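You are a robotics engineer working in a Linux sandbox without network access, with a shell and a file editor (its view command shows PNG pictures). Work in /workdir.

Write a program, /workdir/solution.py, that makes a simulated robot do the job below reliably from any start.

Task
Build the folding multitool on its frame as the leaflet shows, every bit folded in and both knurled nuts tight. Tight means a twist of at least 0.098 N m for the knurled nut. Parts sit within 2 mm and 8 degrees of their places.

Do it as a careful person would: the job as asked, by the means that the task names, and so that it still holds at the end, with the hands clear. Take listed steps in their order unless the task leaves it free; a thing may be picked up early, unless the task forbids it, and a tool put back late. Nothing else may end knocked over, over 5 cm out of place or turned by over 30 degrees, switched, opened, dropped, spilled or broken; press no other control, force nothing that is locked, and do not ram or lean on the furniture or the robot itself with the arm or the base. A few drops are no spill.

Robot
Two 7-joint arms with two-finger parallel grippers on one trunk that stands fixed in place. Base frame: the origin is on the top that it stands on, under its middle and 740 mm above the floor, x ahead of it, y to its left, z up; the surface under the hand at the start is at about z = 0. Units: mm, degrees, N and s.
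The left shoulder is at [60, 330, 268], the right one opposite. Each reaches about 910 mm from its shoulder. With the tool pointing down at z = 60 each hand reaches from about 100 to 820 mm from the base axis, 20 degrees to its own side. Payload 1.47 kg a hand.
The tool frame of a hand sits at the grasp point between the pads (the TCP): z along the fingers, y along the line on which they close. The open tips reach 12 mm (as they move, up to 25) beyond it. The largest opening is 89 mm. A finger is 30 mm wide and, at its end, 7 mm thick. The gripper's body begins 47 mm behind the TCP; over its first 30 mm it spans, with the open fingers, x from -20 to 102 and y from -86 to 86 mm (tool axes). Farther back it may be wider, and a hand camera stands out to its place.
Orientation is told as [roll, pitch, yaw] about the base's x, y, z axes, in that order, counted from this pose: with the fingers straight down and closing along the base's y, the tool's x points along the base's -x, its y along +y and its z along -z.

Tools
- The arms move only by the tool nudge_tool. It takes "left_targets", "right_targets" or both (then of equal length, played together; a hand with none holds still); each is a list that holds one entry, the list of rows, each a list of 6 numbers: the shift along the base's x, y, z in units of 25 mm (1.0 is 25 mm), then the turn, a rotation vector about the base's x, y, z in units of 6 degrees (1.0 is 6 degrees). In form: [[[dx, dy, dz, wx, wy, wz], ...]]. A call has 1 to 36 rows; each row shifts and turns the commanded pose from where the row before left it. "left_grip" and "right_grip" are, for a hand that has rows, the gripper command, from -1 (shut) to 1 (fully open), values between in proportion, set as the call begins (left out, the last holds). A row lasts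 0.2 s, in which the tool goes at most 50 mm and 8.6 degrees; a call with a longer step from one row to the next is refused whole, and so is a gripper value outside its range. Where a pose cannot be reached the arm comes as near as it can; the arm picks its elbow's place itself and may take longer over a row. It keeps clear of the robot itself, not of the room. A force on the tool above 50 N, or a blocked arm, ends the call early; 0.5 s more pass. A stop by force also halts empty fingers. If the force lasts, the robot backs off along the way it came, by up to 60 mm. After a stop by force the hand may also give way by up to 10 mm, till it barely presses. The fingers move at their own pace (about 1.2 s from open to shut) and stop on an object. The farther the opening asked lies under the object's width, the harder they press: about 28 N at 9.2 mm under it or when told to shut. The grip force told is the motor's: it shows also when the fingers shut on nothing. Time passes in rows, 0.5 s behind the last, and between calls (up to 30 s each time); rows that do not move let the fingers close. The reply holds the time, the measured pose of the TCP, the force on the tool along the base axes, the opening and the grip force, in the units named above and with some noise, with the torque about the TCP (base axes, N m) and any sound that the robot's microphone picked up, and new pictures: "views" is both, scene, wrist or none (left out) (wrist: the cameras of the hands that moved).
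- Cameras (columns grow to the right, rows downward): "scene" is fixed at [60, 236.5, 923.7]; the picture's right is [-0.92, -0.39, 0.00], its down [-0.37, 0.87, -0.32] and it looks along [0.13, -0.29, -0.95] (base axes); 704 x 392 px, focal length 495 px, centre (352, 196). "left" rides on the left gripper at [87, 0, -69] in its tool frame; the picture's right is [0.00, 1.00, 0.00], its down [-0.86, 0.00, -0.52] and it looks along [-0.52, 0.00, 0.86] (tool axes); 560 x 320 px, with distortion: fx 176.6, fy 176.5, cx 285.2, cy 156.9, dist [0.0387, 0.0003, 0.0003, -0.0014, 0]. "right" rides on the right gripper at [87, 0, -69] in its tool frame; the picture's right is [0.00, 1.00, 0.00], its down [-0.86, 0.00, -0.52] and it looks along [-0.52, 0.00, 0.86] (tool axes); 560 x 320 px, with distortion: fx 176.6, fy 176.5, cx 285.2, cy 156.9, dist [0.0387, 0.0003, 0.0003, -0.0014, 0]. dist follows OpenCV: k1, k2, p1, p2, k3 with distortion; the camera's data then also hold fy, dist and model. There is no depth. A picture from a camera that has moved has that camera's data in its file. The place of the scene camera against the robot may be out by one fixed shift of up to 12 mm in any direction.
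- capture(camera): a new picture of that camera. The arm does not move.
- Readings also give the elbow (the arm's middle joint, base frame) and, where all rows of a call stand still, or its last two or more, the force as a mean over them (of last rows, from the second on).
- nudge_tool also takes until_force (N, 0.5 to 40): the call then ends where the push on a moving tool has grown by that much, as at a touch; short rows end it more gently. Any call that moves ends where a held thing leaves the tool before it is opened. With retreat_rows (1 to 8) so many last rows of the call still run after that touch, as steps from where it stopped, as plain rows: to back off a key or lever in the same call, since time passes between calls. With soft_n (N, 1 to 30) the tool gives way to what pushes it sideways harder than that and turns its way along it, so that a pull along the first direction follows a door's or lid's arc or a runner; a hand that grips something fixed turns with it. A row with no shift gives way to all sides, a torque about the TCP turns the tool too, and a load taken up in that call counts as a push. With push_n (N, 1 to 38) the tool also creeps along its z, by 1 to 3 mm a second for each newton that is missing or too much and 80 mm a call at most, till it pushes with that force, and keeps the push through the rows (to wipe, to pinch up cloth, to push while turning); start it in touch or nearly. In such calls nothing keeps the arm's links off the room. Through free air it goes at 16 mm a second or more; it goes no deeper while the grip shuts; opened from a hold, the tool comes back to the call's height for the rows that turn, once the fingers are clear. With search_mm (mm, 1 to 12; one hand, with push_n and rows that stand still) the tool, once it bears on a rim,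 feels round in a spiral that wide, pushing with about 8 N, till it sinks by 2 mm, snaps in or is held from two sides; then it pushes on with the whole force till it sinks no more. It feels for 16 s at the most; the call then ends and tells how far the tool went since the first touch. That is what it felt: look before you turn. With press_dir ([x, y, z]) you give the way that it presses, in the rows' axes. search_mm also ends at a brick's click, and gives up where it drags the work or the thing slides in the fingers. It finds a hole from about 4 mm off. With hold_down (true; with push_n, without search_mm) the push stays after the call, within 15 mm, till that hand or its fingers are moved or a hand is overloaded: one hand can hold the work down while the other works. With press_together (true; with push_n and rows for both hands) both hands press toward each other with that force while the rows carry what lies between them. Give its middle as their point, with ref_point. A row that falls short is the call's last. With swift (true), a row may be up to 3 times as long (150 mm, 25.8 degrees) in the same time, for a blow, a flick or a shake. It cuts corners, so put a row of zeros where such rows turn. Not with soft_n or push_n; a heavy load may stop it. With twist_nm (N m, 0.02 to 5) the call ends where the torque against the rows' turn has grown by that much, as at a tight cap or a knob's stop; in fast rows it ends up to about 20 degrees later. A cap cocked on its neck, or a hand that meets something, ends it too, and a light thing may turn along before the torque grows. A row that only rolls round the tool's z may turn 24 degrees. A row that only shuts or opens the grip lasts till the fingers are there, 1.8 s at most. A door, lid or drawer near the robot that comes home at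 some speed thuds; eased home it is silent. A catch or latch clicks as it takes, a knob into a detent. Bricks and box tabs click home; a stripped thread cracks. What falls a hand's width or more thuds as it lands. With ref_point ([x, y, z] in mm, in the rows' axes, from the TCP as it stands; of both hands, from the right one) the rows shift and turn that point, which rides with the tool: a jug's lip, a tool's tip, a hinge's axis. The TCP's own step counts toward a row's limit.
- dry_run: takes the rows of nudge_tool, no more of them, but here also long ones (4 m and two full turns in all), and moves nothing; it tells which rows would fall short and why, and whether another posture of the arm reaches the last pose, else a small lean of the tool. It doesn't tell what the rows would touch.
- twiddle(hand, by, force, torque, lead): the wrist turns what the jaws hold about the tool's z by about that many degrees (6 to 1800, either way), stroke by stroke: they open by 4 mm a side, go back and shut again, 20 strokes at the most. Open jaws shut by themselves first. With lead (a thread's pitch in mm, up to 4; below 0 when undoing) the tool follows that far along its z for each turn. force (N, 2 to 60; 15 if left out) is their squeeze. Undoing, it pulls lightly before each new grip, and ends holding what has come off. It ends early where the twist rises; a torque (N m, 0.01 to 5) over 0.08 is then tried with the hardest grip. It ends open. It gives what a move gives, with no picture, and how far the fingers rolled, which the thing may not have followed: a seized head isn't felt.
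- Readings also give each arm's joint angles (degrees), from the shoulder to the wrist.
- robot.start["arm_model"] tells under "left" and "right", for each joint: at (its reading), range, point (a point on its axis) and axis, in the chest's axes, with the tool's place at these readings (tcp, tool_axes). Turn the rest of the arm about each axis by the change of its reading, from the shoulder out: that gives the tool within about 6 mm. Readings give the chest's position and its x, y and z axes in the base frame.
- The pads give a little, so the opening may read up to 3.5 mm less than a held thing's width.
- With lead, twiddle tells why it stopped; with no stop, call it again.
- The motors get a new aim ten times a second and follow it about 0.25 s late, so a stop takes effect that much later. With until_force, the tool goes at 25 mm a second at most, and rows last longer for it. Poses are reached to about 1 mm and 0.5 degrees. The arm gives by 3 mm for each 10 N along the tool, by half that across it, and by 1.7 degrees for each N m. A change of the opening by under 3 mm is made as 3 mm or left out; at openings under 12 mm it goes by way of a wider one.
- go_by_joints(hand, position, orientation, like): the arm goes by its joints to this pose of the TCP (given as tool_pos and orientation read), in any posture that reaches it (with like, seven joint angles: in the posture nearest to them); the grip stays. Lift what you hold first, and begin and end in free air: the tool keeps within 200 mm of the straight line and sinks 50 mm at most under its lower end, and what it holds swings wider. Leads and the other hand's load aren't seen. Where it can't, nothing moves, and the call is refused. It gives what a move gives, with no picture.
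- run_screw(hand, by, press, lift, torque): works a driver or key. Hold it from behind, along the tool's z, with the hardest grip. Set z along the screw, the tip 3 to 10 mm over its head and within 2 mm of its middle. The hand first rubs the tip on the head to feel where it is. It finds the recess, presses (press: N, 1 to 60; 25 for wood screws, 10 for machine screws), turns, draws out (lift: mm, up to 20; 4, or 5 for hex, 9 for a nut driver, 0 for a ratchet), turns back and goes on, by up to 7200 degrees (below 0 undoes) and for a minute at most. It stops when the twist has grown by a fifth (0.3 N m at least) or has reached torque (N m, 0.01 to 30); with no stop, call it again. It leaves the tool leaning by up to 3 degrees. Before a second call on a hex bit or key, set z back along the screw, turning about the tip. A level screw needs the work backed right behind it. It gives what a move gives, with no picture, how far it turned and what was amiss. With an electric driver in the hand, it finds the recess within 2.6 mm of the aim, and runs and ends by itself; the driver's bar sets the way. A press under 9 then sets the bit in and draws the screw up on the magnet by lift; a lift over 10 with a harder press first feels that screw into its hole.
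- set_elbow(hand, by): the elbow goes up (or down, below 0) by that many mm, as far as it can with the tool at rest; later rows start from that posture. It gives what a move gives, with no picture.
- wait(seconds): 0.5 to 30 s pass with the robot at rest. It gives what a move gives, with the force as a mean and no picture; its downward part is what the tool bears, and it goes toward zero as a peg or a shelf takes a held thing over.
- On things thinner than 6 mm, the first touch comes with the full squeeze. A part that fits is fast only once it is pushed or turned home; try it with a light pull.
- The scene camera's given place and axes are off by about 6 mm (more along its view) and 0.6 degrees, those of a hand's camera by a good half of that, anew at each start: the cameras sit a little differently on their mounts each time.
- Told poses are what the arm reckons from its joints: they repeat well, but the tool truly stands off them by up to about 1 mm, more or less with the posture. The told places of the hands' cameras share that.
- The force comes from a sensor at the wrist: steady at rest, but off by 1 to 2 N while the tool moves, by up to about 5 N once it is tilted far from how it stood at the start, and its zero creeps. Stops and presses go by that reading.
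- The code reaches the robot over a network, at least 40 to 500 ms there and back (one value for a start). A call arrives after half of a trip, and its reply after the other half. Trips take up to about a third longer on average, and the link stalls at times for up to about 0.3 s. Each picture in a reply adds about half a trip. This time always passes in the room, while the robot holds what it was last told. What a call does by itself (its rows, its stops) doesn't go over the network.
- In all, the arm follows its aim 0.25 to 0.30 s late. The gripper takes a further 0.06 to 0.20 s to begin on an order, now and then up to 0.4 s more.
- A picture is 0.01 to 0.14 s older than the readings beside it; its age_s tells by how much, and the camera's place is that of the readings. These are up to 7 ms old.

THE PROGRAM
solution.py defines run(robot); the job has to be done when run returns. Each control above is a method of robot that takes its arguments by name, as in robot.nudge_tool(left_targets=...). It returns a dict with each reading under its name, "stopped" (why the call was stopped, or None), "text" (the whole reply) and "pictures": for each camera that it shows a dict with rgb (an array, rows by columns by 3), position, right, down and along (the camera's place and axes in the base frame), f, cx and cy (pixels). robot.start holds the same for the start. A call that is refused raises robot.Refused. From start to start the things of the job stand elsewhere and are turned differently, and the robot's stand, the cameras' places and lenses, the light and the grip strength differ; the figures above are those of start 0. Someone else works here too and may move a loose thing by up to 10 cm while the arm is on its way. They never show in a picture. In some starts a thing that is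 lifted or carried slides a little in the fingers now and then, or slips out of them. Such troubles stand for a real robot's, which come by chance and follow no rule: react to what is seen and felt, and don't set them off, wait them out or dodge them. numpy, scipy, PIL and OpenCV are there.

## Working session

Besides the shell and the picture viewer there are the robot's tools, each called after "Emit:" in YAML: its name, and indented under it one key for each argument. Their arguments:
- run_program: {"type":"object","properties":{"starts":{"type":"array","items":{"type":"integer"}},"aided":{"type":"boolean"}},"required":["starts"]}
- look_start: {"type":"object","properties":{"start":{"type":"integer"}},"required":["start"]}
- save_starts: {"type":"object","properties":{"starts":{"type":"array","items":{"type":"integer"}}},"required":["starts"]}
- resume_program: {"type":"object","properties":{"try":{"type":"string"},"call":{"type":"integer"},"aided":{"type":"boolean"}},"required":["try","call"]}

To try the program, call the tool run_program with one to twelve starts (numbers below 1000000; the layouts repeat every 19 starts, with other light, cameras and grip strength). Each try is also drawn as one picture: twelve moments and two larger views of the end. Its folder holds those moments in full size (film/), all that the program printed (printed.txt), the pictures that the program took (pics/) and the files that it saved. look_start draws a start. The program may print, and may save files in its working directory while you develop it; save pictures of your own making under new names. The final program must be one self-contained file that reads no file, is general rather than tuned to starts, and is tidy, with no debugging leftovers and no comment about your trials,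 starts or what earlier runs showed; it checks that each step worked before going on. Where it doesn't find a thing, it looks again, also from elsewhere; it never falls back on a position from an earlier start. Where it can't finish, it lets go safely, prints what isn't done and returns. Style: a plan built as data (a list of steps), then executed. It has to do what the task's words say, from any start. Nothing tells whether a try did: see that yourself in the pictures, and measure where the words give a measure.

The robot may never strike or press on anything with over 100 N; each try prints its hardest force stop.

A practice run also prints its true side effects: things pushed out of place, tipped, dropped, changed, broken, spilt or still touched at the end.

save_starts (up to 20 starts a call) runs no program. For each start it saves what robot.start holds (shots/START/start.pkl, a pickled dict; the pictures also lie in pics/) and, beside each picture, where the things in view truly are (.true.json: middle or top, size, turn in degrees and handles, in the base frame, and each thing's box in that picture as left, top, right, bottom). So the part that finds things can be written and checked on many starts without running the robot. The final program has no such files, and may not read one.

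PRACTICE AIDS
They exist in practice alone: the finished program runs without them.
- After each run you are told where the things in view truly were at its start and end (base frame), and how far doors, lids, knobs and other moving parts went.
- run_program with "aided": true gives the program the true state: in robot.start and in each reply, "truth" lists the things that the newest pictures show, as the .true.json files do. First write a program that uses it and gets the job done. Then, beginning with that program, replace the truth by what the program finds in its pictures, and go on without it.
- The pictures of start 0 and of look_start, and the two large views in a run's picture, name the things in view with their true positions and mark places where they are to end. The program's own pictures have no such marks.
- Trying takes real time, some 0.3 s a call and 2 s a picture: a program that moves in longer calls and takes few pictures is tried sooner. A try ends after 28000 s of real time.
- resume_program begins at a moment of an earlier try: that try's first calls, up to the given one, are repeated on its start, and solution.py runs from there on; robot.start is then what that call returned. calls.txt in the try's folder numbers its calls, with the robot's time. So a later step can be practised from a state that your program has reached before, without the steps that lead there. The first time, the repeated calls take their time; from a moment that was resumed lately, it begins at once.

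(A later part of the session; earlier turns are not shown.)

```bash
cd /workdir && cat src/60_job.py src/70_plan.py
```

```text
# ---------------------------------------------------------------- the skills

LEFT, RIGHT = 1, -1
LAYER = 5.0
NUT_TWIST = 0.15  # N m, half as much again as is asked
THREAD_PITCH = 0.8
LEAN_BACK, LEAN_FORWARD = 55.0, -20.0  # how far a hand can lean over its finger tips, away from its camera and toward it

# Where a camera stands (x, y) and which way its hand is turned, to look over the table.
LOOKOUTS = {'right': [(290, 150, -90), (290, -50, -90), (290, -230, -90)], 'left': [(290, 100, 90), (290, 280, 90)]}
SECOND_LOOKOUTS = {'right': [(350, -100, 90), (350, -330, 90), (230, 60, 0), (230, -130, 0)],
                   'left': [(350, 100, -90), (350, 330, -90), (230, 170, 0)]}
# Views of the holder that tell how a camera sits on its hand: turn, height, distance short of the holder.
CALIBRATION_VIEWS = [(0, CLEAR, -37), (0, CLEAR, 55), (0, 130, 90), (90, 130, 50), (90, CLEAR, 0), (180, 130, 90),
                     (180, CLEAR, 55), (180, CLEAR, -37)]

Grasp = namedtuple('Grasp', 'cost hand pose gap width proper')


class Job:
    def __init__(self, robot):
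        self.robot, self.bench = robot, Bench()
        self.hands = [Hand(robot, 'right'), Hand(robot, 'left')]
        self.active = None

    # ------------------------------------------------------------ getting about

    def route(self, hand, goal, gap):
        """A way to the goal that passes over everything and that the arm can follow, or None."""
        if self.active not in (None, hand):
            self.park(self.active)
        start, end = hand.aloft(hand.aim), hand.aloft(goal)
        hubs = [[lifted(place, end.origin[2])] for place in ((300, 0), (240, -hand.side * 130), (300, hand.side * 330))]
        for vias in ([], *hubs):
            way = [start, *(Pose(via, pose.spin, pose.lean) for via in vias for pose in (start, end)), end, goal]
            if all(self.bench.admits(pose, gap) for pose in waypoints(way, 30, 15)[1:]) and hand.reaches(*way):
                return way
        return None

    def travel(self, hand, goal, gap=None):
        way = self.route(hand, goal, gap or hand.gap)
        if way is None:
            raise Trouble(f'the {hand.name} arm finds no way to {goal.origin.round()}')
        self.active = hand
        hand.move(*way, step=25 if hand.load else 40, gap=gap)

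    def park(self, hand):
        rest = Pose((330, hand.side * 470, 170), hand.side * 135)
        self.active = hand
        hand.move(*self.route(hand, rest, hand.gap) or [hand.aloft(hand.aim), rest])
        hand.raise_elbow()
        self.active = None

    def withdraw(self):
        for hand in reversed(self.hands):
            self.park(hand)

    # ------------------------------------------------------------ looking

    def overlook(self, hand, x, y, yaw):
        self.travel(hand, hand.looking_at((x, y), yaw, 170), None if hand.load else WIDE_OPEN)
        return hand.look()

    def find_holder(self, hand):
        for x, y, yaw in [(290, y, hand.side * 90) for y in -hand.side * np.array([70, 170, -30, 270, -130])]:
            view = self.overlook(hand, x, y, yaw)
            for _, frame in HOLDER.spot(view, lifted((x, y), HOLDER_TOP), 300)[:3]:
                frame = HOLDER.search([frame.turned(angle) for angle in range(-6, 7, 2)], disc(9, 1.5), [view])
                frame = HOLDER.fit(frame, [view], (0, 1, 2, 5))
                corners = view.project(frame.outer(lattice((-60, 60), (-20, 20))))
                if HOLDER.merit(frame, [view])[0] > 0.5 and view.shows(corners).all():
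                    self.bench.holder = Frame.level(lifted(frame.origin, HOLDER_TOP), frame.yaw % 180)
                    return
        raise Trouble('the frame and its holder are not to be seen')

    def calibrate_camera(self, hand):
        holder, views = self.bench.holder, []
        for angle, z, back in CALIBRATION_VIEWS:
            yaw = holder.yaw + (0 if hand.side > 0 else 180) + hand.side * angle
            self.travel(hand, hand.looking_at(holder.origin, yaw, z, back), WIDE_OPEN)
            views.append(hand.look())
        mount, holder = calibrate(views, holder)
        if np.sort([HOLDER.merit(holder, [view])[0] for view in views])[1] < 0.45:
            raise Trouble(f'the views of the {hand.name} camera do not agree')
        hand.mount, self.bench.holder = mount, holder

    def survey(self, lookouts, kinds):
        hands = sorted(self.hands, key=lambda hand: hand is not self.active)
        self.bench.take_stock([self.overlook(hand, *place) for hand in hands for place in lookouts[hand.name]], kinds)

    def get_bearings(self):
        """Find the holder, learn how the cameras sit and note where the parts lie."""
        views = []
        for hand in self.hands:
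            hand.mount, hand.board_colour = np.zeros(6), None
            self.find_holder(hand)
            self.calibrate_camera(hand)
            views += [self.overlook(hand, *place) for place in LOOKOUTS[hand.name]]
        self.bench.take_stock(views, KINDS.values())

    def find(self, kind):
        """The loose thing to try next for a part of this kind, looking again and from elsewhere if none is known."""
        for lookouts, least in ((LOOKOUTS, 0.4), (SECOND_LOOKOUTS, 0.3), (None, 0.15)):
            things = [thing for thing in self.bench.likely(kind) if thing.score > least]
            if things:
                return min(things, key=lambda thing: apart(thing.frame.origin, self.bench.holder.origin))
            if lookouts:
                self.survey(lookouts, [kind])
        raise Trouble(f'no {kind.name} is to be seen')

    def inspect(self, thing, grasp):
        """Measure a thing and its neighbours from above and from where the hand hovers to take it."""
        hand, place = grasp.hand, thing.frame.origin
        back = 26 if thing.kind.shape.period else 0
        for angle, more in ((0, 0), (0, 30), (45, 0), (-45, 0), (90, 0), (-90, 0), (135, 0), (-135, 0), (180, 0)):
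            above = hand.looking_at(place, grasp.pose.spin + angle, CLEAR, back + more)
            if self.bench.admits(above, grasp.gap) and self.route(hand, above, grasp.gap):
                break
        hover = grasp.pose if grasp.pose.tilt < 30 else Pose(place, grasp.pose.spin)
        views = []
        for pose in (above, hover.raised(CLEAR)):
            self.travel(hand, pose, grasp.gap)
            views.append(hand.look())
        if not self.bench.measure(thing, views):
            self.bench.loose.remove(thing)
            raise Trouble(f'the {thing.kind.name} is not where it was seen')
        for kind in KINDS.values():
            for other in self.bench.likely(kind):
                if other is not thing and other.score < 1 and apart(other.body(), place).min() < 32:
                    self.bench.measure(other, views)

    # ------------------------------------------------------------ picking up and laying down

    def stances(self, thing):
        """Ways to set the fingers: (yaw, pitch, where the thing's waist comes on the pads, extra cost).

        A thing that has to be turned over is taken at the pads' corner, so that the hand can roll over that corner.
        """
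        shape, anyway = thing.shape, self.bench.holder.yaw + np.arange(0, 360, 15)
        if shape.up[2] < 0:
            return [(yaw, *rest) for yaw in anyway for rest in ((LEAN_BACK, (9.7, 0, 3.5), 0), (0, (0, 0, 2.5), 30))]
        yaws = [(thing.frame.yaw + 180, 0), (thing.frame.yaw, 3 * (shape.period == 360))] if shape.period else product(anyway, [0])
        if shape.up[2] == 0:
            return [(yaw, 0, (x, 0, 3.5), 8 * cost + 10 - x) for yaw, cost in yaws for x in (10, 0)]
        depths = (1.9,) if shape is NUT else (shape.waist + 0.5, shape.waist - 1.2)
        return [(yaw, 0, (x, 0, depth), cost + abs(x) / 3 - depth)
                for (yaw, cost), x, depth in product(yaws, (0, -6, 6, -11, 11), depths)]

    def grasps(self, thing, before):
        """All ways to take a thing from above, each with its cost. Near the robot the hand may lean away from it."""
        place, shape = thing.frame.origin, thing.shape
        obstacles = self.bench.obstacles(but=thing)
        obstacles = obstacles[apart(obstacles, place) < 200]
        column = min(COLUMNS, key=lambda column: apart(column, place))
        hinge = heading(bearing(place - column) + 90)
        leans = (0, 9, 16, 24) if apart(column, place) < 190 else (0,)
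        for (x, width), (yaw, pitch, pad, cost), spare, lean in product(thing.kind.holds, self.stances(thing), (11, 6), leans):
            waist, gap = thing.frame.outer([x, 0, -shape.waist]), width + spare
            pose = Pose(waist, yaw, lean * hinge + pitch * heading(yaw + 90))
            pose = pose.shifted(-pose.axes @ pad)
            lift = max(0, self.bench.ground(waist) + 0.8 - pose.outer(hand_hull(gap))[:, 2].min())
            pose = pose.shifted(lift * UP)
            if (lean and pitch) or not self.bench.admits(pose, gap):
                continue
            room = clearance(pose.inner(obstacles), gap, width)
            up = pose.seeing(thing.frame).axes @ shape.up
            proper = x == 0 and up[2] > 0.98 and abs(up[0]) < 0.06 and (shape is not NUT or (pad[0] == 0 and lift < 1))
            cost += 2 * max(0, 4 - room) + 40 * (room < 0.8) + 15 * (x != 0) + 12 / spare + 2 * lift + lean + 6 * (not proper)
            for hand in self.hands:
                spin, distance = hand.spin_for(yaw, pose.origin), apart(pose.outer(285 * UP), ARM_FEET[hand.name])
                kept = before is not None and before.hand is hand and abs(before.pose.spin - spin) < 10
                if distance > 170:
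                    strain = distance / 100 + abs(spin - hand.side * 90) / 60 + (hand is not self.active)
                    yield Grasp(cost + strain - 3 * kept, hand, Pose(pose.origin, spin, pose.lean), gap, width, proper)

    def choose_grasp(self, thing, before=None):
        refused = set()
        for grasp in sorted(self.grasps(thing, before), key=lambda grasp: grasp.cost):
            posture = grasp.hand, round(grasp.pose.spin), round(grasp.pose.tilt)
            if posture not in refused and self.route(grasp.hand, grasp.pose, grasp.gap):
                return grasp
            refused.add(posture)
        self.bench.loose.remove(thing)
        raise Trouble(f'the {thing.kind.name} lies out of reach')

    def approach(self, kind):
        """Find a part and hover over it. Gives the thing and the way to take it."""
        thing = self.find(kind)
        grasp = self.choose_grasp(thing)
        for _ in range(3):
            self.inspect(thing, grasp)
            before, grasp = grasp, self.choose_grasp(thing, grasp)
            if grasp.hand is before.hand and abs(grasp.pose.spin - before.pose.spin) < 35:
                break
        return thing, grasp

    def take(self, thing, grasp):
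        hand, pose, name = grasp.hand, grasp.pose, thing.kind.name
        short = pose.inner(thing.body())[:, 2].max() + 5
        self.travel(hand, pose.drawn_back(short), grasp.gap)
        if hand.close_in(pose, short, 0, 5):
            if pose.inner(hand.pose.origin)[2] > 1.5:
                raise Trouble(f'the fingers met something beside the {name}')
            hand.move(hand.aim.shifted(1.0 * UP))
        hand.grip(0)
        if hand.gap < 2:
            raise Trouble(f'the fingers missed the {name}')
        seat = hand.pose.seeing(thing.frame)
        if grasp.proper:
            seat = Frame.level(seat.outer(-thing.shape.waist * UP) * [1, 0, 1] + thing.shape.waist * UP, seat.yaw)
        if hand.move(hand.aim.shifted(3 * UP), step=1.5, touch=6):
            self.bench.loose.remove(thing)
            raise Trouble(f'what was taken for the {name} does not lift')
        hand.load = Thing(thing.kind, seat, shape=thing.shape)
        self.bench.remove(thing)
        hand.rise()

    def pick(self, kind):
        """Take a part so that it sits right for fitting; one that does not is first laid down in the open."""
        for _ in range(7):
            thing, grasp = self.approach(kind)
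            self.take(thing, grasp)
            if grasp.proper and abs(grasp.hand.gap - grasp.width) < 1.8:
                return grasp.hand
            self.lay_down(grasp.hand)
        raise Trouble(f'the {kind.name} does not sit right in the fingers')

    def let_go(self, hand):
        """Open the fingers, a little higher if they have touched, since their tips reach out as they open."""
        if not hand.on_aim:
            hand.move(hand.aim.shifted(1.2 * UP))
        hand.load = None
        hand.grip(min(hand.gap + 8, WIDE_OPEN))
        hand.rise()

    def resting_poses(self, hand):
        """Poses that set the held thing down in the open, turned as far toward the right way up as the hand can lean."""
        held = hand.load
        up = held.frame.axes @ held.shape.up
        askew = np.degrees(np.arctan2(up[0], up[2]))
        pitch = wrap(180 - askew) if abs(askew) > 150 else np.clip(-askew, LEAN_FORWARD, LEAN_BACK)
        body, obstacles = held.body(), self.bench.obstacles()
        for place, angle in product(self.bench.free_places()[:20], (0, 180, 45 * hand.side, -45 * hand.side)):
            yaw = self.bench.holder.yaw + 90 - hand.side * 90 + angle
            pose = Pose(place, hand.spin_for(yaw, place), pitch * heading(yaw + 90))
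            pose = pose.shifted(lifted(place - pose.outer((body.min(0) + body.max(0)) / 2), hand.overhang(pose) + 1.2))
            if clearance(pose.inner(obstacles), hand.gap + 8, 0) > 5:
                yield pose

    def lay_down(self, hand):
        held = hand.load
        pose = next((pose for pose in self.resting_poses(hand) if self.route(hand, pose, hand.gap)), None)
        if pose is None:
            raise Trouble(f'there is no room to lay the {held.kind.name} down')
        self.travel(hand, pose.shifted(8 * UP))
        hand.move(pose, step=1.0, touch=3)
        lying = hand.pose.carrying(held.frame)
        self.bench.loose.append(Thing(held.kind, Frame.level(lifted(lying.origin, BOARD_TOP + held.kind.shape.thick), lying.yaw), 2.0))
        self.let_go(hand)

    # ------------------------------------------------------------ fitting

    def sight_post(self, hand, side, yaw):
        """Look at a post from straight above. Gives its tip and the view."""
        for _ in range(2):
            self.travel(hand, hand.looking_at(self.bench.post(side), yaw))
            view = hand.look()
            holder = HOLDER.search([self.bench.holder], disc(4, 0.8), [view])
            guess = Frame.level(self.bench.post(side) + holder.origin - self.bench.holder.origin, 0)
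            post = POST.fit(POST.search([guess], disc(2, 0.4), [view]), [view], (0, 1))
            if HOLDER.merit(holder, [view])[0] > 0.35:
                if apart(holder.origin, self.bench.holder.origin) > 1.5:
                    self.bench.holder = holder
                return post.origin, view
            self.find_holder(hand)
        raise Trouble('the post is not where it was')

    def check_seat(self, hand, view):
        """See that the held part has not slid in the fingers."""
        held = hand.load
        expected = hand.pose.carrying(held.frame)
        turns = [expected.turned(angle) for angle in (range(-9, 10, 3) if held.shape.period == 360 else [0])]
        near, far = (held.shape.search(turns, np.outer(np.arange(-span, span + 0.1, 0.4), hand.pose.axes[:, 0]), [view])
                     for span in (1.2, 8))
        if held.shape.merit(far, [view])[0] > held.shape.merit(near, [view])[0] + 0.1:
            raise Trouble(f'the {held.kind.name} has slid in the fingers')
        seen = held.shape.fit(near, [view], (0, 1, 5) if held.shape.period else (0, 1))
        if held.shape.period == 360:
            held.frame = held.frame.turned(expected.seeing(seen).yaw)
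        return seen

    def aim_at_post(self, hand, side):
        """The pose that has the held part's foot on the tip of its post (side 0: of both), or the empty fingers' tips."""
        held = hand.load

        def hand_yaw(axis):
            if held and held.shape.period == 360:
                return axis + 90 + 90 * side - held.frame.yaw
            return axis + 90 - 90 * hand.side

        tips = []
        for post in [side] if side else [-hand.side, hand.side]:
            tip, view = self.sight_post(hand, post, hand_yaw(self.bench.holder.yaw))
            if held:
                self.check_seat(hand, view)
            tips.append(tip)
        axis = self.bench.holder.yaw if side else bearing((tips[1] - tips[0]) * hand.side)
        pose = Pose(np.mean(tips, 0), hand.spin_for(hand_yaw(axis), tips[0]))
        return pose.shifted(-pose.axes @ held.frame.outer(-held.shape.thick * UP)) if held else pose

    def lower_onto_post(self, hand, side, depth):
        """Lower the held part till it is that far down the post, lining it up afresh if it lands on the tip."""
        for _ in range(3):
            pose = self.aim_at_post(hand, side)
            self.travel(hand, pose.drawn_back(6))
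            if hand.close_in(pose, 6, -5, 5) and hand.pose.origin[2] < pose.origin[2] + 0.3:
                hand.work_down(pose.origin[2] - 5)
            if hand.pose.origin[2] < pose.origin[2] - depth:
                return pose
            hand.move(hand.aim.shifted(5 * UP), step=2.5)
        raise Trouble(f'the {hand.load.kind.name} does not go onto the post')

    def feel_height(self, hand, pose, gap, lowest):
        """Come down with the finger tips that far apart; gives the height at which they touch."""
        self.travel(hand, pose.at_height(CLEAR), gap)
        hand.close_in(pose.at_height(lowest), CLEAR - lowest, 0, 5)
        height = hand.pose.origin[2]
        hand.rise()
        return height

    def slide_home(self, hand, side, foot):
        seated = self.lower_onto_post(hand, side, 3).shifted((foot - POST_TOP) * UP)
        hand.work_down(seated.origin[2] + 5, 1.6)
        hand.work_down(seated.origin[2] + 1.2)
        if hand.pose.origin[2] > seated.origin[2] + 3:
            raise Trouble(f'the {hand.load.kind.name} jams on the post')
        self.let_go(hand)

    def thread(self, name, side, level):
        """Put a part on its post and slide it down to its level."""
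        kind, foot = KINDS[name], HOLDER_TOP + level * LAYER
        hand = self.pick(kind)
        try:
            self.slide_home(hand, side, foot)
        except Dropped:
            if apart(hand.pose.origin, self.bench.post(side)) > 15:
                raise
            hand.load = None
            hand.rise()
            top = self.feel_height(hand, self.aim_at_post(hand, side), 8.5, foot + 1)
            if abs(top - foot - kind.shape.thick) > 1.5:
                raise
        self.bench.missing[kind] -= 1
        self.bench.stack_top = foot + kind.shape.thick

    def fold_in(self):
        """Square the bits up between the fingers."""
        hand = self.active
        pose = self.aim_at_post(hand, 0).at_height(HOLDER_TOP + 2)
        self.travel(hand, pose.at_height(self.bench.stack_top + 6), 45)
        if hand.move(pose, step=2, touch=5):
            raise Trouble('something lies beside the bits')
        hand.grip(0)
        folded = hand.gap < 8
        self.let_go(hand)
        if not folded:
            raise Trouble('a bit sticks out')

    def twist_tight(self, hand):
        for _ in range(5):
            stopped = hand.read(self.robot.twiddle(hand=hand.name, by=720, force=15, torque=NUT_TWIST, lead=THREAD_PITCH))
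            if stopped:
                return 'torque' in stopped
        return False

    def screw_on(self, side):
        kind = KINDS['nut']
        hand = self.pick(kind)
        self.lower_onto_post(hand, side, 0.6)
        hand.load = None
        tight = self.twist_tight(hand)
        self.let_go(hand)
        top = self.feel_height(hand, Pose(self.bench.post(side), hand.aim.spin), 0.1, POST_TOP + 1)
        if not tight or abs(top - self.bench.stack_top - NUT.thick) > 1.5:
            raise Trouble('the nut does not come tight')
        self.bench.missing[kind] -= 1

    # ------------------------------------------------------------ mending

    def recover(self, trouble):
        """Leave the working hand empty and clear of everything."""
        hand = self.active
        if hand is None:
            return
        if isinstance(trouble, Dropped):
            hand.load = None
            hand.rise()
            self.survey(LOOKOUTS, [trouble.kind])
        elif hand.load:
            hand.rise()
            self.lay_down(hand)
        else:
            self.let_go(hand)


# ---------------------------------------------------------------- the plan

Step = namedtuple('Step', 'words skill arguments')
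POSTS = {LEFT: 'left', RIGHT: 'right'}
LEAFLET = [('blue', LEFT), ('green', RIGHT), ('red', LEFT), ('purple', RIGHT), ('orange', LEFT)]  # from the frame up
TRIES = 8


def make_plan():
    plan = [Step('clear the view', Job.withdraw, ()), Step('find the frame and the parts', Job.get_bearings, ())]
    for level, (colour, side) in enumerate(LEAFLET):
        plan.append(Step(f'put the {colour} bit on the {POSTS[side]} post', Job.thread, (f'{colour} bit', side, level)))
        plan.append(Step(f'put a spacer on the {POSTS[-side]} post', Job.thread, ('spacer', -side, level)))
    plan.append(Step('fold the bits in', Job.fold_in, ()))
    plan.append(Step('put the side plate on both posts', Job.thread, ('plate', 0, len(LEAFLET))))
    plan += [Step(f'screw a nut onto the {name} post', Job.screw_on, (side,)) for side, name in POSTS.items()]
    plan.append(Step('take the hands away', Job.withdraw, ()))
    return plan


def attempt(job, action, *arguments):
    """Do something; give the trouble that it met, if any."""
    try:
        action(job, *arguments)
    except (Trouble, job.robot.Refused) as trouble:
        return trouble
    return None


def carry_out(job, step):
    for _ in range(TRIES):
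        trouble = attempt(job, step.skill, *step.arguments)
        if trouble is None:
            return True
        print(f'{step.words}: {trouble}')
        while trouble is not None:
            trouble = attempt(job, Job.recover, trouble)
            trouble = trouble if isinstance(trouble, Dropped) else None
    return False


def run(robot):
    job, plan = Job(robot), make_plan()
    for index, step in enumerate(plan):
        if not carry_out(job, step):
            attempt(job, Job.withdraw)
            print('Not done: ' + '; '.join(step.words for step in plan[index:]))
            return
    print('The multitool is built and both nuts are tight.')
```

```bash
cd /workdir && cat dev/debug.py dev/build.sh dev/resume.py dev/show.sh dev/lib.py dev/ed.py; ls runs | tail -20; ls runs/023_start3 | head -30
```

```text
# ======================= practice-only tracing
import pickle, time, traceback
LOG = open('log.txt', 'w')
np.set_printoptions(precision=2, suppress=True, linewidth=200)
STATE = {'n': 0, 'reply': {}, 'truth': [], 'calls': 0}
def log(*a): print(*a, file=LOG, flush=True)
def hook(owner, name):
    def deco(f):
        old = getattr(owner, name) if not isinstance(owner, dict) else owner[name]
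        new = lambda *a, **k: f(old, *a, **k)
        owner.__setitem__(name, new) if isinstance(owner, dict) else setattr(owner, name, new)
    return deco
def fr(f): return '%s y%.1f t%.1f' % (f.origin, f.yaw, f.tilt)
def true_near(name, p):
    c = [t for t in STATE['truth'] if name.split()[0] in t['name']]
    if not c: return ''
    t = min(c, key=lambda t: apart(t['centre'], p)); return 'TRUE %s y%s t%s' % (t['centre'], t['yaw'], t['tilt'])
def held_truth(h):
    c = [t for t in STATE['truth'] if h.load.kind.name.split()[0] in t['name']]
    if not c: return ''
    mid = h.load.frame.outer([26.5 * ('bit' in h.load.kind.name), 0, -h.load.shape.thick / 2])
    t = min(c, key=lambda t: apart(t['centre'], h.pose.outer(mid))); return 'TRUEDIFF %s t%s' % ((h.pose.inner(t['centre']) - mid).round(1), t['tilt'])
@hook(Job, 'feel_height')
def _(old, j, *a):
    z = old(j, *a); log('FELT', z); return z
@hook(Hand, 'read')
def _(old, h, reply, aim=None):
    st = old(h, reply, aim); n = h.name; STATE['reply'] = reply
    snd = [x for x in reply.get('text', '').split('\n') if 'sound' in x or 'hear' in x or 'rolled' in x]
    log('   ', n[0], 't%.0f' % reply['t'], h.pose.origin.round(1), '%.1f' % h.pose.spin, h.pose.lean[:2].round(1), 'F', reply[n + '_wrist_force'], 'M', reply[n + '_moment'], 'g', h.gap, (st or '')[:90], *snd)
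    return st
@hook(Hand, 'reaches')
def _(old, h, *poses):
    text = h.robot.dry_run(**{f'{h.name}_targets': [rows_along(waypoints([h.aim, *poses], 120.0, 45.0)) or [[0.0]*6]]})['text']
    ok = 'every row is in reach' in text
    if not ok: log('  NOREACH', h.name, len(poses), poses[-1].origin.round(), round(poses[-1].spin), text[:260].replace('\n', ' '))
    return ok
@hook(Hand, 'look')
def _(old, h):
    cap = h.robot.capture; got = {}
    class R:
        def capture(self, **k): got.update(cap(**k)); return got
    robot, h.robot = h.robot, R()
    try: v = old(h)
    finally: h.robot = robot
    STATE['n'] += 1; v.n = STATE['n']; STATE['truth'] = got.get('truth', [])
    b = STATE['job'].bench
    pickle.dump(dict(picture=got['pictures'][h.name], told=(v.told.origin, v.told.axes), mount=h.mount, colour=h.board_colour, pose=(h.pose.origin, h.pose.spin, h.pose.lean), gap=h.gap, truth=STATE['truth'], hand=h.name,
                     holder=b.holder and (b.holder.origin, b.holder.yaw), load=h.load and (h.load.kind.name, h.load.frame.origin, h.load.frame.axes)), open('v%03d.pkl' % v.n, 'wb'))
    log('  view', v.n)
    return v
@hook(Job, '__init__')
def _(old, j, robot): STATE['job'] = j; old(j, robot)
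@hook(Job, 'calibrate_camera')
def _(old, j, h): old(j, h); log('CAL', h.name, h.mount, fr(j.bench.holder))
@hook(Bench, 'take_stock')
def _(old, b, views, kinds):
    old(b, views, kinds); log('STOCK', [(t.kind.name[:4], round(float(t.score), 2), *map(int, t.frame.origin[:2])) for t in b.loose if t.kind in kinds])
@hook(Bench, 'measure')
def _(old, b, thing, views):
    ok = old(b, thing, views); log('MEAS', thing.kind.name, thing.kind.shapes.index(thing.shape), ok, '%.2f' % thing.score, fr(thing.frame), [v.n for v in views], true_near(thing.kind.name, thing.frame.origin)); return ok
@hook(Job, 'choose_grasp')
def _(old, j, *a):
    g = old(j, *a); log('GRASP', g.hand.name, g.pose.origin, '%.0f lean %.0f' % (g.pose.spin, g.pose.tilt), 'gap', g.gap, 'cost %.1f' % g.cost, g.proper); return g
@hook(Job, 'sight_post')
def _(old, j, h, side, yaw):
    p, v = old(j, h, side, yaw); log('POST', side, p, 'off', (p - j.bench.post(side))[:2], 'merit %.2f' % POST.merit(Frame.level(p, 0), [v])[0], v.n); return p, v
@hook(Job, 'lower_onto_post')
def _(old, j, h, *a):
    p = old(j, h, *a); log('ON', h.load.kind.name, 'miss', h.pose.origin - p.origin); return p
@hook(Job, 'let_go')
def _(old, j, h):
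    h.load and log('LETGO', h.load.kind.name, 'foot %.1f' % h.pose.carrying(h.load.frame).outer(-h.load.shape.thick * UP)[2], 'F', STATE['reply'][h.name + '_wrist_force']); old(j, h)
@hook(Job, 'check_seat')
def _(old, j, h, v):
    e = h.pose.carrying(h.load.frame); f0 = h.load.frame
    try: s = old(j, h, v)
    except Trouble: log('SEAT slid', v.n, held_truth(h)); raise
    log('SEAT', h.load.kind.name, f0.origin, 'diff', h.pose.inner(s.origin) - f0.origin, 'yaw %.1f' % e.seeing(s).yaw, 'merit %.2f' % h.load.shape.merit(s, [v])[0], v.n, held_truth(h)); return s
def dump_state(job, index):
    b = job.bench
    S = dict(t=STATE['reply'].get('t'), index=index, active=job.active and job.active.name,
             hands=[(h.name, h.mount, h.board_colour, (h.camera.origin, h.camera.axes), (h.aim.origin, h.aim.spin, h.aim.lean), h.gap) for h in job.hands],
             holder=b.holder and (b.holder.origin, b.holder.axes), top=b.stack_top, pegs=b.pegs, missing={k.name: n for k, n in b.missing.items()},
             loose=[(t.kind.name, t.frame.origin, t.frame.axes, t.score, t.kind.shapes.index(t.shape)) for t in b.loose])
    pickle.dump(S, open('state%02d.pkl' % index, 'wb'))
@hook(globals(), 'carry_out')
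def _(old, job, step):
    STATE['index'] = STATE.get('index', -1) + 1; dump_state(job, STATE['index']); return old(job, step)
@hook(globals(), 'attempt')
def _(old, job, action, *a):
    log('==', action.__name__, *a)
    t = old(job, action, *a)
    if t is not None: log('TROUBLE', t)
    return t
@hook(globals(), 'run')
def _(old, robot):
    try: old(robot)
    except Exception: log(traceback.format_exc()); print(traceback.format_exc()[-700:])
#!/bin/bash
cd /workdir; cat src/*.py > /tmp/sol.py
for f in "$@"; do cat dev/$f.py >> /tmp/sol.py; done
python3 -m py_compile /tmp/sol.py && cp /tmp/sol.py solution.py; python3 -m pyflakes /tmp/sol.py 2>/dev/null | grep -v "redefinition"
import sys,pickle,base64,subprocess
run,index=sys.argv[1],int(sys.argv[2]); f=f'/workdir/runs/{run}/state{index:02d}.pkl'
S=pickle.load(open(f,'rb'))
calls=[l.split() for l in open(f'/workdir/runs/{run}/calls.txt') if l[0].isdigit()]
n=min(calls,key=lambda c:abs(float(c[1])-S['t'])+0.01*(c[3] in('dry_run','capture')))
open('/workdir/dev/resumed.py','w').write(f"""
import base64
SAVED = pickle.loads(base64.b64decode({base64.b64encode(pickle.dumps(S))!r}))
def restore(robot):
    job = Job.__new__(Job); job.robot, job.bench, job.hands = robot, Bench(), []; STATE['job'] = job; b = job.bench
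    for name, mount, colour, cam, aim, gap in SAVED['hands']:
        h = Hand.__new__(Hand); h.robot, h.name, h.side, h.mount, h.board_colour, h.load = robot, name, 1 if name == 'left' else -1, mount, colour, None
        h.camera, h.aim, h.pose, h.gap, h.readings, h.on_aim = Frame(*cam), Pose(*aim), Pose(*aim), gap, 1, True; job.hands.append(h)
    job.active = next((h for h in job.hands if h.name == SAVED['active']), None)
    b.holder, b.stack_top, b.pegs = Frame(*SAVED['holder']), SAVED['top'], SAVED['pegs']
    b.missing = {{KINDS[k]: n for k, n in SAVED['missing'].items()}}
    b.loose = [Thing(KINDS[k], Frame(o, a), s, KINDS[k].shapes[i]) for k, o, a, s, i in SAVED['loose']]
    STATE['index'] = SAVED['index'] - 1
    return job
def run(robot):
    job = restore(robot)
    try:
        for step in make_plan()[SAVED['index']:]:
            if not carry_out(job, step): print('FAILED', step.words); break
    except Exception: log(traceback.format_exc()); print(traceback.format_exc()[-500:])
""")
subprocess.run(['/workdir/dev/build.sh','debug','resumed',*sys.argv[3:]]); print('call',n)
#!/bin/bash
grep -vE "^    [lr] t|  view|NOREACH" /workdir/runs/$1/log.txt | cut -c1-${2:-170}
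import sys,glob,pickle,time,os
sys.path.insert(0,'/workdir/dev')
exec(''.join(open(f).read() for f in sorted(glob.glob('/workdir/src/*.py'))))
from crop import load,crop,sheet
np.set_printoptions(precision=2,suppress=True,linewidth=170)
def oldview(f,mount=np.zeros(6),bc=None):
    r,p=load(f); h=list(r['pictures'])[0]; s=r['state']
    A=Rotation.from_euler('xyz',s[h+'_orientation'],degrees=True).as_matrix()
    g=s[h+'_finger_gap']/2
    c=Frame(s[h+'_tool_pos'],A).outer([[-15,-g,-25.2],[-15,g,-25.2]])
    return View(p,camera_frame(p),mount,bc,c),r,h
def draw(v,items,c,w,h,k,gamma=1):
    uv=v.project(np.array(c,float)) if len(c)==3 else np.array(c,float)
    im=crop({'rgb':(255*(v.rgb/255)**gamma).astype('u1')},uv,w,h,k)
    for sh,fr in items:
        for q in v.project(sh.contour(fr,v)[0]):
            q=(q-uv+[w/2,h/2])*k
            if abs(q).max()<5000: cv2.circle(im,(int(q[0]*16),int(q[1]*16)),12,(255,0,255),-1,cv2.LINE_AA,4)
    return im
def V(d,n):
    if not os.path.isdir(d): d=glob.glob(f'/workdir/runs/{d}')[0]
    r=pickle.load(open(f'{d}/v{n:03d}.pkl','rb')); pose=Pose(*r['pose']); g=r['gap']/2
    v=View(r['picture'],Frame(*r['told']) if 'told' in r else camera_frame(r['picture']),r['mount'],r['colour'],pose.outer([[-15,-g,0],[-15,g,0]])); v.pose=pose; v.r=r; v.n=n
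    v.holder=r['holder'] and Frame.level(*r['holder'])
    v.load=r['load'] and Thing(KINDS[r['load'][0]],Frame(*r['load'][1:]))
    return v
def full(v): return np.ascontiguousarray(v.rgb[...,::-1].astype('u1'))
def sub(f,*pairs):
    s=open(f).read()
    for a,b in zip(pairs[::2],pairs[1::2]):
        assert s.count(a)==1,(f,a,s.count(a))
        s=s.replace(a,b)
    open(f,'w').write(s)
def between(f,a,b,new):
    s=open(f).read(); i=s.index(a); j=s.index(b,i) if b else len(s)
    open(f,'w').write(s[:i]+new+s[j:])
015_start4
016_start13
016_start2
016_start3
016_start7
017_start2
018_start13
018_start2
018_start3
018_start7
019_start2
019_start7
020_start2
021_start3
021_start4
021_start7
022_start3
022_start4
023_start3
023_start4
calls.txt
film
film.png
log.txt
pics
printed.txt
solution.py
state00.pkl
state01.pkl
state02.pkl
state03.pkl
state04.pkl
state05.pkl
state06.pkl
state07.pkl
state08.pkl
state09.pkl
state10.pkl
state11.pkl
state12.pkl
state13.pkl
state14.pkl
state15.pkl
v001.pkl
v002.pkl
v003.pkl
v004.pkl
v005.pkl
v006.pkl
v007.pkl
```

```bash
cd /workdir && grep -n "screw_on" runs/023_start3/log.txt; awk '/== screw_on -1/{f=1} f' runs/023_start3/log.txt | cut -c1-220 | head -90
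```

```text
521:== screw_on 1
567:== screw_on -1
608:== screw_on -1
652:== screw_on -1
696:== screw_on -1
740:== screw_on -1
784:== screw_on -1
828:== screw_on -1
872:== screw_on -1
== screw_on -1
    l t920 [329.8 469.6 169.5] 135.1 [-0.4  0.1] F [-0.1, -0.1, 0.0] M [0.0, 0.0, -0.01] g 0.0 
    l t921 [329.9 469.2 169.4] 135.0 [-0.4  0.1] F [-0.3, -0.2, 0.4] M [0.02, -0.02, -0.02] g 0.0 
GRASP right [118.49 -80.39   6.  ] -90 lean 0 gap 27 cost 2.8 True
  NOREACH right 3 [ 118. -167.   76.] -90 right hand would fall short: row 3, 4 (row 3: the arm would meet the robot's body; short by 34.0 mm and 4.0 degrees; another posture of the arm reaches the last pose)
  NOREACH right 5 [ 118. -167.   76.] -90 right hand would fall short: row 9 (row 9: the arm would meet the robot's body; short by 9.0 mm and 0.0 degrees; another posture of the arm reaches the last pose)
  NOREACH right 5 [ 118. -167.   76.] -90 right hand would fall short: row 11 (row 11: the arm would meet the robot's body; short by 10.0 mm and 0.0 degrees; another posture of the arm reaches the last pose)
  NOREACH right 5 [ 118. -167.   76.] -90 right hand would fall short: row 6, 7 (row 6: the arm would meet the robot's body; short by 67.0 mm and 0.0 degrees; another posture of the arm reaches the last pose)
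    r t925 [ 117.8 -137.2   75.9] -90.2 [-0.  -0.3] F [0.3, -0.5, 0.0] M [0.08, 0.04, 0.02] g 27.3 
  view 71
    r t927 [119.2 -79.9  76.4] -89.7 [0.1 0.1] F [0.3, -0.6, 0.7] M [0.09, 0.04, 0.01] g 27.3 
  view 72
MEAS nut 0 True 1.79 [114.65 -80.91  10.5 ] y0.0 t0.0 [71, 72] TRUE [115.0, -81.0, 5.0] y18.0 t0
GRASP right [114.65 -80.91   1.5 ] -90 lean 0 gap 27 cost -1.3 True
    r t930 [115.  -80.8  16.1] -90.2 [ 0.1 -0. ] F [0.1, -0.5, 0.4] M [0.09, 0.01, 0.01] g 27.3 
    r t931 [114.6 -81.2  12.4] -90.2 [ 0.1 -0. ] F [0.1, -0.7, 0.4] M [0.1, 0.01, 0.01] g 27.3 
    r t934 [114.7 -81.    1.2] -90.3 [ 0.1 -0. ] F [-0.2, -0.6, 0.5] M [0.08, -0.03, 0.01] g 27.3 
    r t935 [114.7 -81.1   1.1] -90.3 [ 0.1 -0. ] F [-0.1, -0.5, 0.5] M [0.08, -0.01, 0.02] g 15.1 
    r t936 [114.7 -81.    4.1] -90.2 [ 0.1 -0. ] F [-0.1, -0.8, 0.1] M [0.12, -0.02, 0.01] g 15.1 
    r t937 [114.8 -81.   10. ] -90.2 [ 0.1 -0. ] F [0.1, -0.7, 0.2] M [0.1, 0.02, 0.02] g 15.1 
    r t939 [114.7 -81.3  77.4] -90.3 [ 0.1 -0. ] F [0.1, -0.6, 0.1] M [0.1, 0.01, 0.01] g 15.1 
    r t941 [259.6 -79.6  75.8] -89.8 [0.1 0.1] F [0.2, -0.6, 0.2] M [0.08, 0.04, 0.0] g 15.1 
  view 73
POST -1 [260.68   7.77  65.  ] off [1.02 0.3 ] merit 0.95 73
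SEAT nut [-0.15  0.    9.4 ] diff [-0.65  0.53 -0.  ] yaw 0.0 merit 0.43 73 TRUEDIFF [-0.4  0.4  0.1] t0
    r t943 [260.7   8.   72.2] -89.8 [0.1 0.1] F [0.0, -0.5, 0.0] M [0.07, 0.0, 0.02] g 15.1 
    r t945 [260.4   7.8  68.5] -89.8 [0.1 0.1] F [-0.2, -0.3, 0.1] M [0.06, -0.02, 0.01] g 15.1 
    r t947 [260.3   7.8  64.6] -89.8 [0.1 0.1] F [0.0, -0.6, 0.6] M [0.09, 0.01, 0.02] g 15.1 stopped in row 6 (right hand): the force on the tool changed by as much as was asked; the 
    r t948 [260.4   7.8  64.6] -89.8 [0.1 0.1] F [-0.2, -1.1, 0.7] M [0.1, 0.0, 0.02] g 15.1 stopped in row 3 (right hand): the force on the tool changed by as much as was asked; the 
    r t949 [260.5   7.7  64.6] -89.8 [0.1 0.1] F [-0.4, -1.2, 0.8] M [0.09, -0.01, 0.02] g 15.1 stopped in row 3 (right hand): the force on the tool changed by as much as was asked; the 
ON nut miss [-0.22  0.12 -1.5 ]
    r t989 [259.5   8.2  63.4] -270.6 [-0.1 -0.2] F [-0.1, -0.6, 0.1] M [0.09, -0.01, 0.01] g 24.4  fingers rolled: 720.0
    r t1038 [259.8   8.5  61.1] -271.2 [-0.1 -0.1] F [0.1, -0.3, -0.1] M [0.04, 0.01, 0.02] g 24.4  fingers rolled: 720.0
    r t1087 [259.5   8.   59.3] -270.5 [-0.2 -0.2] F [-0.1, -0.4, -0.1] M [0.07, -0.03, 0.01] g 24.4  fingers rolled: 720.0
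    r t1147 [259.9   8.1  58.3] -294.8 [ 0.1 -0.5] F [-0.1, -0.9, 0.3] M [0.13, -0.02, 0.02] g 23.9  fingers rolled: 557.0
TROUBLE the controller broke the call off; the robot may have moved
== recover the controller broke the call off; the robot may have moved
    r t1199 [259.2   8.3  59.3] -170.0 [ 0.2 -0.5] F [0.2, -0.8, 0.0] M [0.12, 0.03, 0.03] g 23.5 
    r t1200 [259.2   8.3  59.3] -170.0 [ 0.2 -0.5] F [0.2, -0.9, 0.1] M [0.13, 0.02, 0.02] g 31.5 
    r t1202 [259.1   8.1  66. ] -170.0 [ 0.2 -0.6] F [0.3, -0.9, -0.1] M [0.13, 0.05, 0.02] g 31.5 
    r t1203 [259.1   8.2  76.3] -170.0 [ 0.2 -0.6] F [0.0, -0.8, -0.1] M [0.13, 0.0, 0.02] g 31.5 
== screw_on -1
    r t1206 [289.9  62.8 170.2] -64.8 [0.  0.1] F [0.4, -0.5, 0.1] M [0.09, 0.06, 0.02] g 88.4 
  view 74
    r t1208 [ 289.6 -137.5  170.4] -69.3 [ 0.1 -0.2] F [0.2, -0.5, -0.1] M [0.07, 0.02, 0.02] g 88.4 
  view 75
    r t1210 [ 289.1 -317.6  169.6] -72.7 [ 0.2 -0. ] F [0.2, -0.7, 0.4] M [0.11, 0.03, 0.02] g 88.4 
  view 76
    r t1213 [ 329.8 -470.6  169.9] -120.9 [0.1 0.3] F [-0.3, -0.4, 0.2] M [0.06, -0.04, 0.01] g 88.4 
    r t1214 [ 329.9 -470.1  170. ] -120.8 [-0.1  0.3] F [0.0, -0.6, 0.0] M [0.1, 0.0, 0.01] g 88.4 
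    l t1216 [289.  186.7 169.6] 90.1 [0. 0.] F [-0.3, 0.2, 0.8] M [-0.04, -0.01, -0.02] g 88.8 
  view 77
    l t1218 [289.9 366.8 170.1] 90.2 [-0.1 -0. ] F [-0.3, 0.0, 0.5] M [0.0, -0.02, -0.02] g 88.8 
  view 78
STOCK []
    l t1225 [349.9  13.2 169.5] 269.9 [0.  0.3] F [-0.2, 0.2, 0.8] M [-0.03, -0.01, -0.02] g 88.8 
  view 79
    l t1228 [349.8 242.9 170.5] 269.9 [0.  0.1] F [-0.4, -0.2, 0.7] M [0.01, -0.04, -0.01] g 88.8 
  view 80
    l t1234 [322.8 183.8 170. ] 47.6 [0. 0.] F [-0.4, 0.6, 0.8] M [-0.09, -0.04, -0.02] g 88.8 
    l t1236 [316.4 170.5 169.8] -0.2 [ 0.1 -0.1] F [-0.1, 0.3, 0.8] M [-0.04, 0.01, -0.02] g 88.8 
  view 81
    l t1240 [329.5 471.1 170.4] 134.9 [0.2 0.1] F [-0.2, -0.2, 0.4] M [0.03, -0.01, -0.02] g 88.8 
    l t1241 [329.5 470.9 170.4] 134.8 [0.2 0.1] F [-0.3, 0.0, 0.5] M [-0.01, -0.02, -0.02] g 88.8 
    r t1246 [350.3 -11.6 169.9] -269.7 [-0.2  0.4] F [0.2, -0.9, 0.4] M [0.15, 0.03, 0.02] g 88.4 
  view 82
    r t1248 [ 350.6 -243.7  170. ] -269.7 [-0.2 -0.1] F [0.3, -0.8, 0.2] M [0.12, 0.05, 0.01] g 88.4 
  view 83
    r t1255 [323.1   5.7 169.9] -47.5 [-0.1  0.1] F [0.3, -1.1, 0.1] M [0.16, 0.03, 0.02] g 88.4 
    r t1257 [316.7  59.8 169.9] 0.1 [-0.1 -0. ] F [0.3, -1.2, 0.2] M [0.19, 0.04, 0.01] g 88.4 
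  view 84
    r t1259 [ 316.3 -130.6  169.8] -0.0 [-0.1  0. ] F [0.3, -1.0, 0.1] M [0.14, 0.03, 0.02] g 88.4 
  view 85
STOCK [('nut', 0.23, 264, 48), ('nut', 0.21, 220, 27)]
GRASP right [264.24  48.38  29.8 ] -90 lean 0 gap 27 cost 112.2 False
    r t1264 [264.1 -39.1  76.8] -89.8 [-0.1 -0.1] F [0.2, -0.9, 0.4] M [0.14, 0.02, 0.02] g 26.9 
  view 86
    r t1266 [264.4  47.9  77. ] -90.2 [-0.2 -0.1] F [0.2, -1.0, 0.1] M [0.14, 0.01, 0.02] g 26.9 
  view 87
MEAS nut 0 False 0.23 [264.24  48.38  15.  ] y0.0 t0.0 [86, 87] TRUE [260.0, 82.0, 64.0] y-107.0 t0
TROUBLE the nut is not where it was seen
== recover the nut is not where it was seen
    r t1269 [264.2  47.7  76.8] -90.2 [-0.1 -0.1] F [0.1, -0.9, 0.4] M [0.14, 0.02, 0.02] g 34.9 
    r t1270 [263.9  47.6  82.7] -90.2 [-0.1 -0.1] F [0.3, -0.9, -0.1] M [0.14, 0.04, 0.02] g 34.9 
    r t1271 [263.9  47.6  82.6] -90.2 [-0.1 -0.1] F [0.1, -0.9, 0.0] M [0.14, 0.02, 0.03] g 34.9 
== screw_on -1
    r t1272 [289.9  63.2 170.6] -90.0 [0. 0.] F [0.3, -1.1, 0.0] M [0.17, 0.03, 0.02] g 88.4 
  view 88
    r t1274 [ 289.4 -137.4  170.1] -90.0 [0.1 0. ] F [0.1, -0.9, 0.7] M [0.14, 0.01, 0.02] g 88.4 
  view 89
```

```bash
cd /workdir && sed -n 521,566p runs/023_start3/log.txt | cut -c1-200; grep -n twiddle runs/023_start3/calls.txt runs/023_start4/calls.txt | cut -c1-200; grep -n "rolled" runs/023_start4/log.txt | cut -c1-220; cat runs/023_start3/printed.txt
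```

```text
== screw_on 1
    r t613 [ 329.7 -469.9  169.4] -135.0 [ 0.4 -0.1] F [-0.3, -0.7, 0.5] M [0.09, -0.05, 0.02] g 23.9 
    r t614 [ 329.8 -469.5  169.9] -135.0 [-0.  -0.1] F [-0.4, -0.7, 0.9] M [0.09, -0.07, 0.02] g 23.9 
GRASP left [216.39  84.95   9.8 ] -0 lean 0 gap 27 cost 18.2 False
    l t619 [302.5  85.8  76.1] -0.3 [ 0.3 -0. ] F [-0.1, 0.3, 0.6] M [-0.05, -0.01, -0.01] g 27.3 
  view 68
    l t621 [215.3  85.8  75.9] -0.2 [-0.1 -0.1] F [-0.1, 0.1, 0.4] M [-0.02, 0.0, 0.0] g 27.3 
  view 69
MEAS nut 0 True 1.80 [217.69  85.79  19.5 ] y0.0 t0.0 [68, 69] TRUE [218.0, 86.0, 14.0] y39.0 t0
GRASP left [217.69  85.79  10.5 ] -0 lean 0 gap 27 cost 0.6 True
    l t624 [217.2  86.7  24.6] -0.2 [-0.1  0. ] F [-0.1, 0.0, 0.4] M [0.0, -0.01, -0.01] g 27.3 
    l t625 [217.6  86.4  21.4] -0.2 [-0.1 -0.1] F [-0.2, -0.1, 0.1] M [0.01, -0.02, -0.01] g 27.3 
    l t627 [217.5  86.5  21.1] 0.3 [-0.1 -0.1] F [-0.2, 0.1, 0.6] M [-0.02, -0.02, -0.01] g 27.3 
    l t629 [217.4  84.6  20.7] -0.2 [0. 0.] F [-0.4, 0.0, 0.4] M [-0.01, -0.04, -0.01] g 27.3 
    l t631 [217.4  86.   20.7] -0.2 [-0.1  0. ] F [-0.1, 0.0, 0.3] M [-0.01, -0.02, -0.01] g 27.3 
    l t634 [217.5  86.    9.6] -0.2 [0. 0.] F [-0.2, 0.1, 0.5] M [-0.02, -0.02, -0.02] g 27.3 
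    l t635 [217.5  86.    9.5] -0.2 [0. 0.] F [-0.3, 0.2, 0.7] M [-0.02, -0.03, -0.02] g 15.1 
    l t636 [217.4  86.   12.5] -0.2 [0. 0.] F [-0.3, 0.1, 0.2] M [-0.02, -0.04, -0.02] g 15.1 
    l t637 [217.2  86.1  18.7] -0.2 [0. 0.] F [-0.2, 0.0, 0.0] M [-0.01, -0.02, -0.01] g 15.1 
    l t638 [217.3  86.1  76.8] -0.2 [0. 0.] F [0.0, 0.1, 0.0] M [-0.02, 0.0, -0.01] g 15.1 
    l t642 [259.7 168.9  76.1] 90.1 [-0.1 -0.1] F [0.0, -0.2, 0.2] M [0.04, 0.0, -0.01] g 15.1 
  view 70
POST 1 [260.26  81.97  65.  ] off [0.52 0.5 ] merit 0.95 70
SEAT nut [ 0.19  0.   10.  ] diff [-0.38 -0.22  0.  ] yaw -0.0 merit 0.20 70 TRUEDIFF [ 0.9 -0.3  0.2] t0
    l t644 [260.1  82.   71.4] 90.1 [-0.2 -0.1] F [-0.1, 0.0, 0.4] M [0.0, 0.0, -0.01] g 15.1 
    l t646 [259.9  81.8  67. ] 90.1 [-0.1 -0.1] F [-0.2, 0.4, 0.5] M [-0.06, -0.02, 0.0] g 15.1 
    l t648 [260.1  81.8  64. ] 90.1 [-0.1 -0.1] F [-0.3, 0.1, 0.9] M [-0.02, -0.01, -0.02] g 15.1 stopped in row 8 (left hand): the force on the tool changed by as much as was asked; the c
    l t650 [260.4  81.8  64. ] 90.1 [-0.1 -0.1] F [-0.4, 0.2, 1.3] M [-0.01, -0.03, -0.01] g 15.1 stopped in row 4 (left hand): the force on the tool changed by as much as was asked; the c
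    l t651 [260.4  81.8  64. ] 90.1 [-0.1 -0.2] F [-0.2, -0.3, 1.2] M [0.0, -0.06, -0.01] g 15.1 stopped in row 4 (left hand): the force on the tool changed by as much as was asked; the c
ON nut miss [ 0.13 -0.02 -1.5 ]
    l t699 [259.8  82.2  61.4] 89.9 [0.1 0.2] F [-0.2, 0.0, 0.4] M [0.0, 0.0, -0.02] g 24.4  fingers rolled: 720.0
    l t748 [259.5  81.7  59.2] 89.4 [0.3 0.4] F [-0.4, 0.0, 0.7] M [0.0, -0.04, -0.01] g 24.4  fingers rolled: 720.0
    l t798 [259.5  81.4  59. ] 89.1 [0.6 0.2] F [-0.3, 0.1, 0.7] M [-0.02, -0.03, -0.02] g 24.4  fingers rolled: 720.0
    l t861 [260.6  81.6  58.5] 77.5 [1.  0.6] F [-0.3, -0.2, 0.4] M [0.02, -0.03, -0.02] g 24.4  fingers rolled: 720.0
    l t904 [260.8  81.2  58.8] 94.6 [0.9 0.6] F [-0.2, -0.2, 0.4] M [0.02, -0.02, -0.02] g 23.5 the twist at the wrist rose to the torque asked for fingers rolled: 115.0
    l t905 [260.8  80.8  59.5] 94.6 [0.8 0.6] F [-0.2, 0.2, 0.5] M [-0.02, -0.02, -0.02] g 23.5 
    l t906 [260.8  80.8  59.4] 94.6 [0.8 0.6] F [0.0, 0.0, 0.4] M [0.0, 0.0, -0.02] g 31.5 
    l t907 [260.8  80.9  65.6] 94.6 [0.8 0.6] F [-0.2, 0.2, 0.3] M [-0.03, -0.01, -0.01] g 31.5 
    l t908 [261.1  80.9  76.6] 94.5 [0.8 0.6] F [-0.3, 0.2, 0.1] M [-0.02, -0.03, -0.02] g 31.5 
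    l t909 [260.2  81.6  76.5] 94.6 [ 0.  -0.1] F [0.0, 0.2, 0.2] M [-0.04, 0.02, -0.02] g 0.0 
    l t910 [260.2  81.9  72.3] 94.6 [ 0.1 -0.1] F [-0.2, 0.0, 0.5] M [0.0, -0.01, -0.01] g 0.0 
    l t912 [259.7  81.2  72.5] 94.6 [ 0.1 -0.1] F [0.0, 0.2, 0.3] M [-0.04, 0.02, -0.02] g 0.0 
    l t915 [259.6  81.4  68.4] 94.6 [ 0.1 -0.1] F [-0.4, 0.0, 0.9] M [0.01, -0.01, -0.02] g 0.0 stopped in row 7 (left hand): the force on the tool changed by as much as was asked; the c
    l t916 [259.7  81.3  73.9] 94.6 [ 0.  -0.1] F [-0.2, 0.1, 0.1] M [-0.02, -0.01, -0.02] g 0.0 
    l t917 [259.9  81.2  76.1] 94.6 [ 0.  -0.1] F [-0.3, 0.3, 0.0] M [-0.05, -0.03, -0.02] g 0.0 
FELT 68.40007676351185
runs/023_start3/calls.txt:578:578 699.2 s twiddle
runs/023_start3/calls.txt:579:579 748.5 s twiddle
runs/023_start3/calls.txt:580:580 797.6 s twiddle
runs/023_start3/calls.txt:581:581 861.4 s twiddle
runs/023_start3/calls.txt:582:582 903.7 s twiddle
runs/023_start3/calls.txt:627:627 988.8 s twiddle
runs/023_start3/calls.txt:628:628 1037.6 s twiddle
runs/023_start3/calls.txt:629:629 1086.9 s twiddle
runs/023_start3/calls.txt:630:630 1146.7 s twiddle
runs/023_start4/calls.txt:682:682 814.4 s twiddle
runs/023_start4/calls.txt:683:683 863.5 s twiddle
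runs/023_start4/calls.txt:684:684 913.8 s twiddle
runs/023_start4/calls.txt:685:685 927.3 s twiddle
runs/023_start4/calls.txt:728:728 1027.4 s twiddle
runs/023_start4/calls.txt:729:729 1077.8 s twiddle
runs/023_start4/calls.txt:730:730 1127.9 s twiddle
runs/023_start4/calls.txt:731:731 1142.3 s twiddle
639:    r t814 [308.6 -17.2  62.4] -269.9 [ 0.5 -0.2] F [0.9, 0.1, -0.1] M [-0.01, 0.14, -0.01] g 24.0  fingers rolled: 720.0
640:    r t864 [308.7 -18.3  60.9] -270.3 [ 1.  -0.2] F [0.8, 0.0, -0.5] M [0.01, 0.13, 0.0] g 24.0  fingers rolled: 720.0
641:    r t914 [308.6 -17.7  58.2] -270.6 [ 1.3 -0.2] F [1.1, 0.0, -0.2] M [0.0, 0.17, 0.0] g 24.0  fingers rolled: 720.0
642:    r t927 [308.6 -18.   58.2] -304.0 [ 1.  -0.5] F [1.1, -0.1, -0.3] M [0.02, 0.16, -0.01] g 23.1 the twist at the wrist rose to the torque asked for fingers rolled: 21.0
684:    r t1027 [308.6 -92.8  62.2] -270.2 [-0.2  0.2] F [1.0, 0.1, -0.2] M [-0.01, 0.15, 0.0] g 24.4  fingers rolled: 720.0
685:    r t1078 [308.8 -92.1  60.5] -270.5 [0.2 0.9] F [1.2, -0.1, 0.1] M [0.02, 0.18, -0.01] g 24.4  fingers rolled: 720.0
686:    r t1128 [308.9 -92.7  58.5] -270.9 [-0.4  1.1] F [1.0, 0.0, 0.0] M [0.0, 0.14, 0.01] g 24.4  fingers rolled: 720.0
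687:    r t1142 [309.  -92.7  58.4] -311.7 [-0.3  1.1] F [1.1, 0.2, 0.1] M [-0.02, 0.16, 0.0] g 24.4 the twist at the wrist rose to the torque asked for fingers rolled: 35.0
put the side plate on both posts: the plate does not go onto the post
screw a nut onto the right post: the controller broke the call off; the robot may have moved
screw a nut onto the right post: the nut is not where it was seen
screw a nut onto the right post: the nut is not where it was seen
screw a nut onto the right post: the nut is not where it was seen
screw a nut onto the right post: the nut is not where it was seen
screw a nut onto the right post: the nut is not where it was seen
screw a nut onto the right post: the nut is not where it was seen
screw a nut onto the right post: the nut is not where it was seen
Not done: screw a nut onto the right post; take the hands away
```

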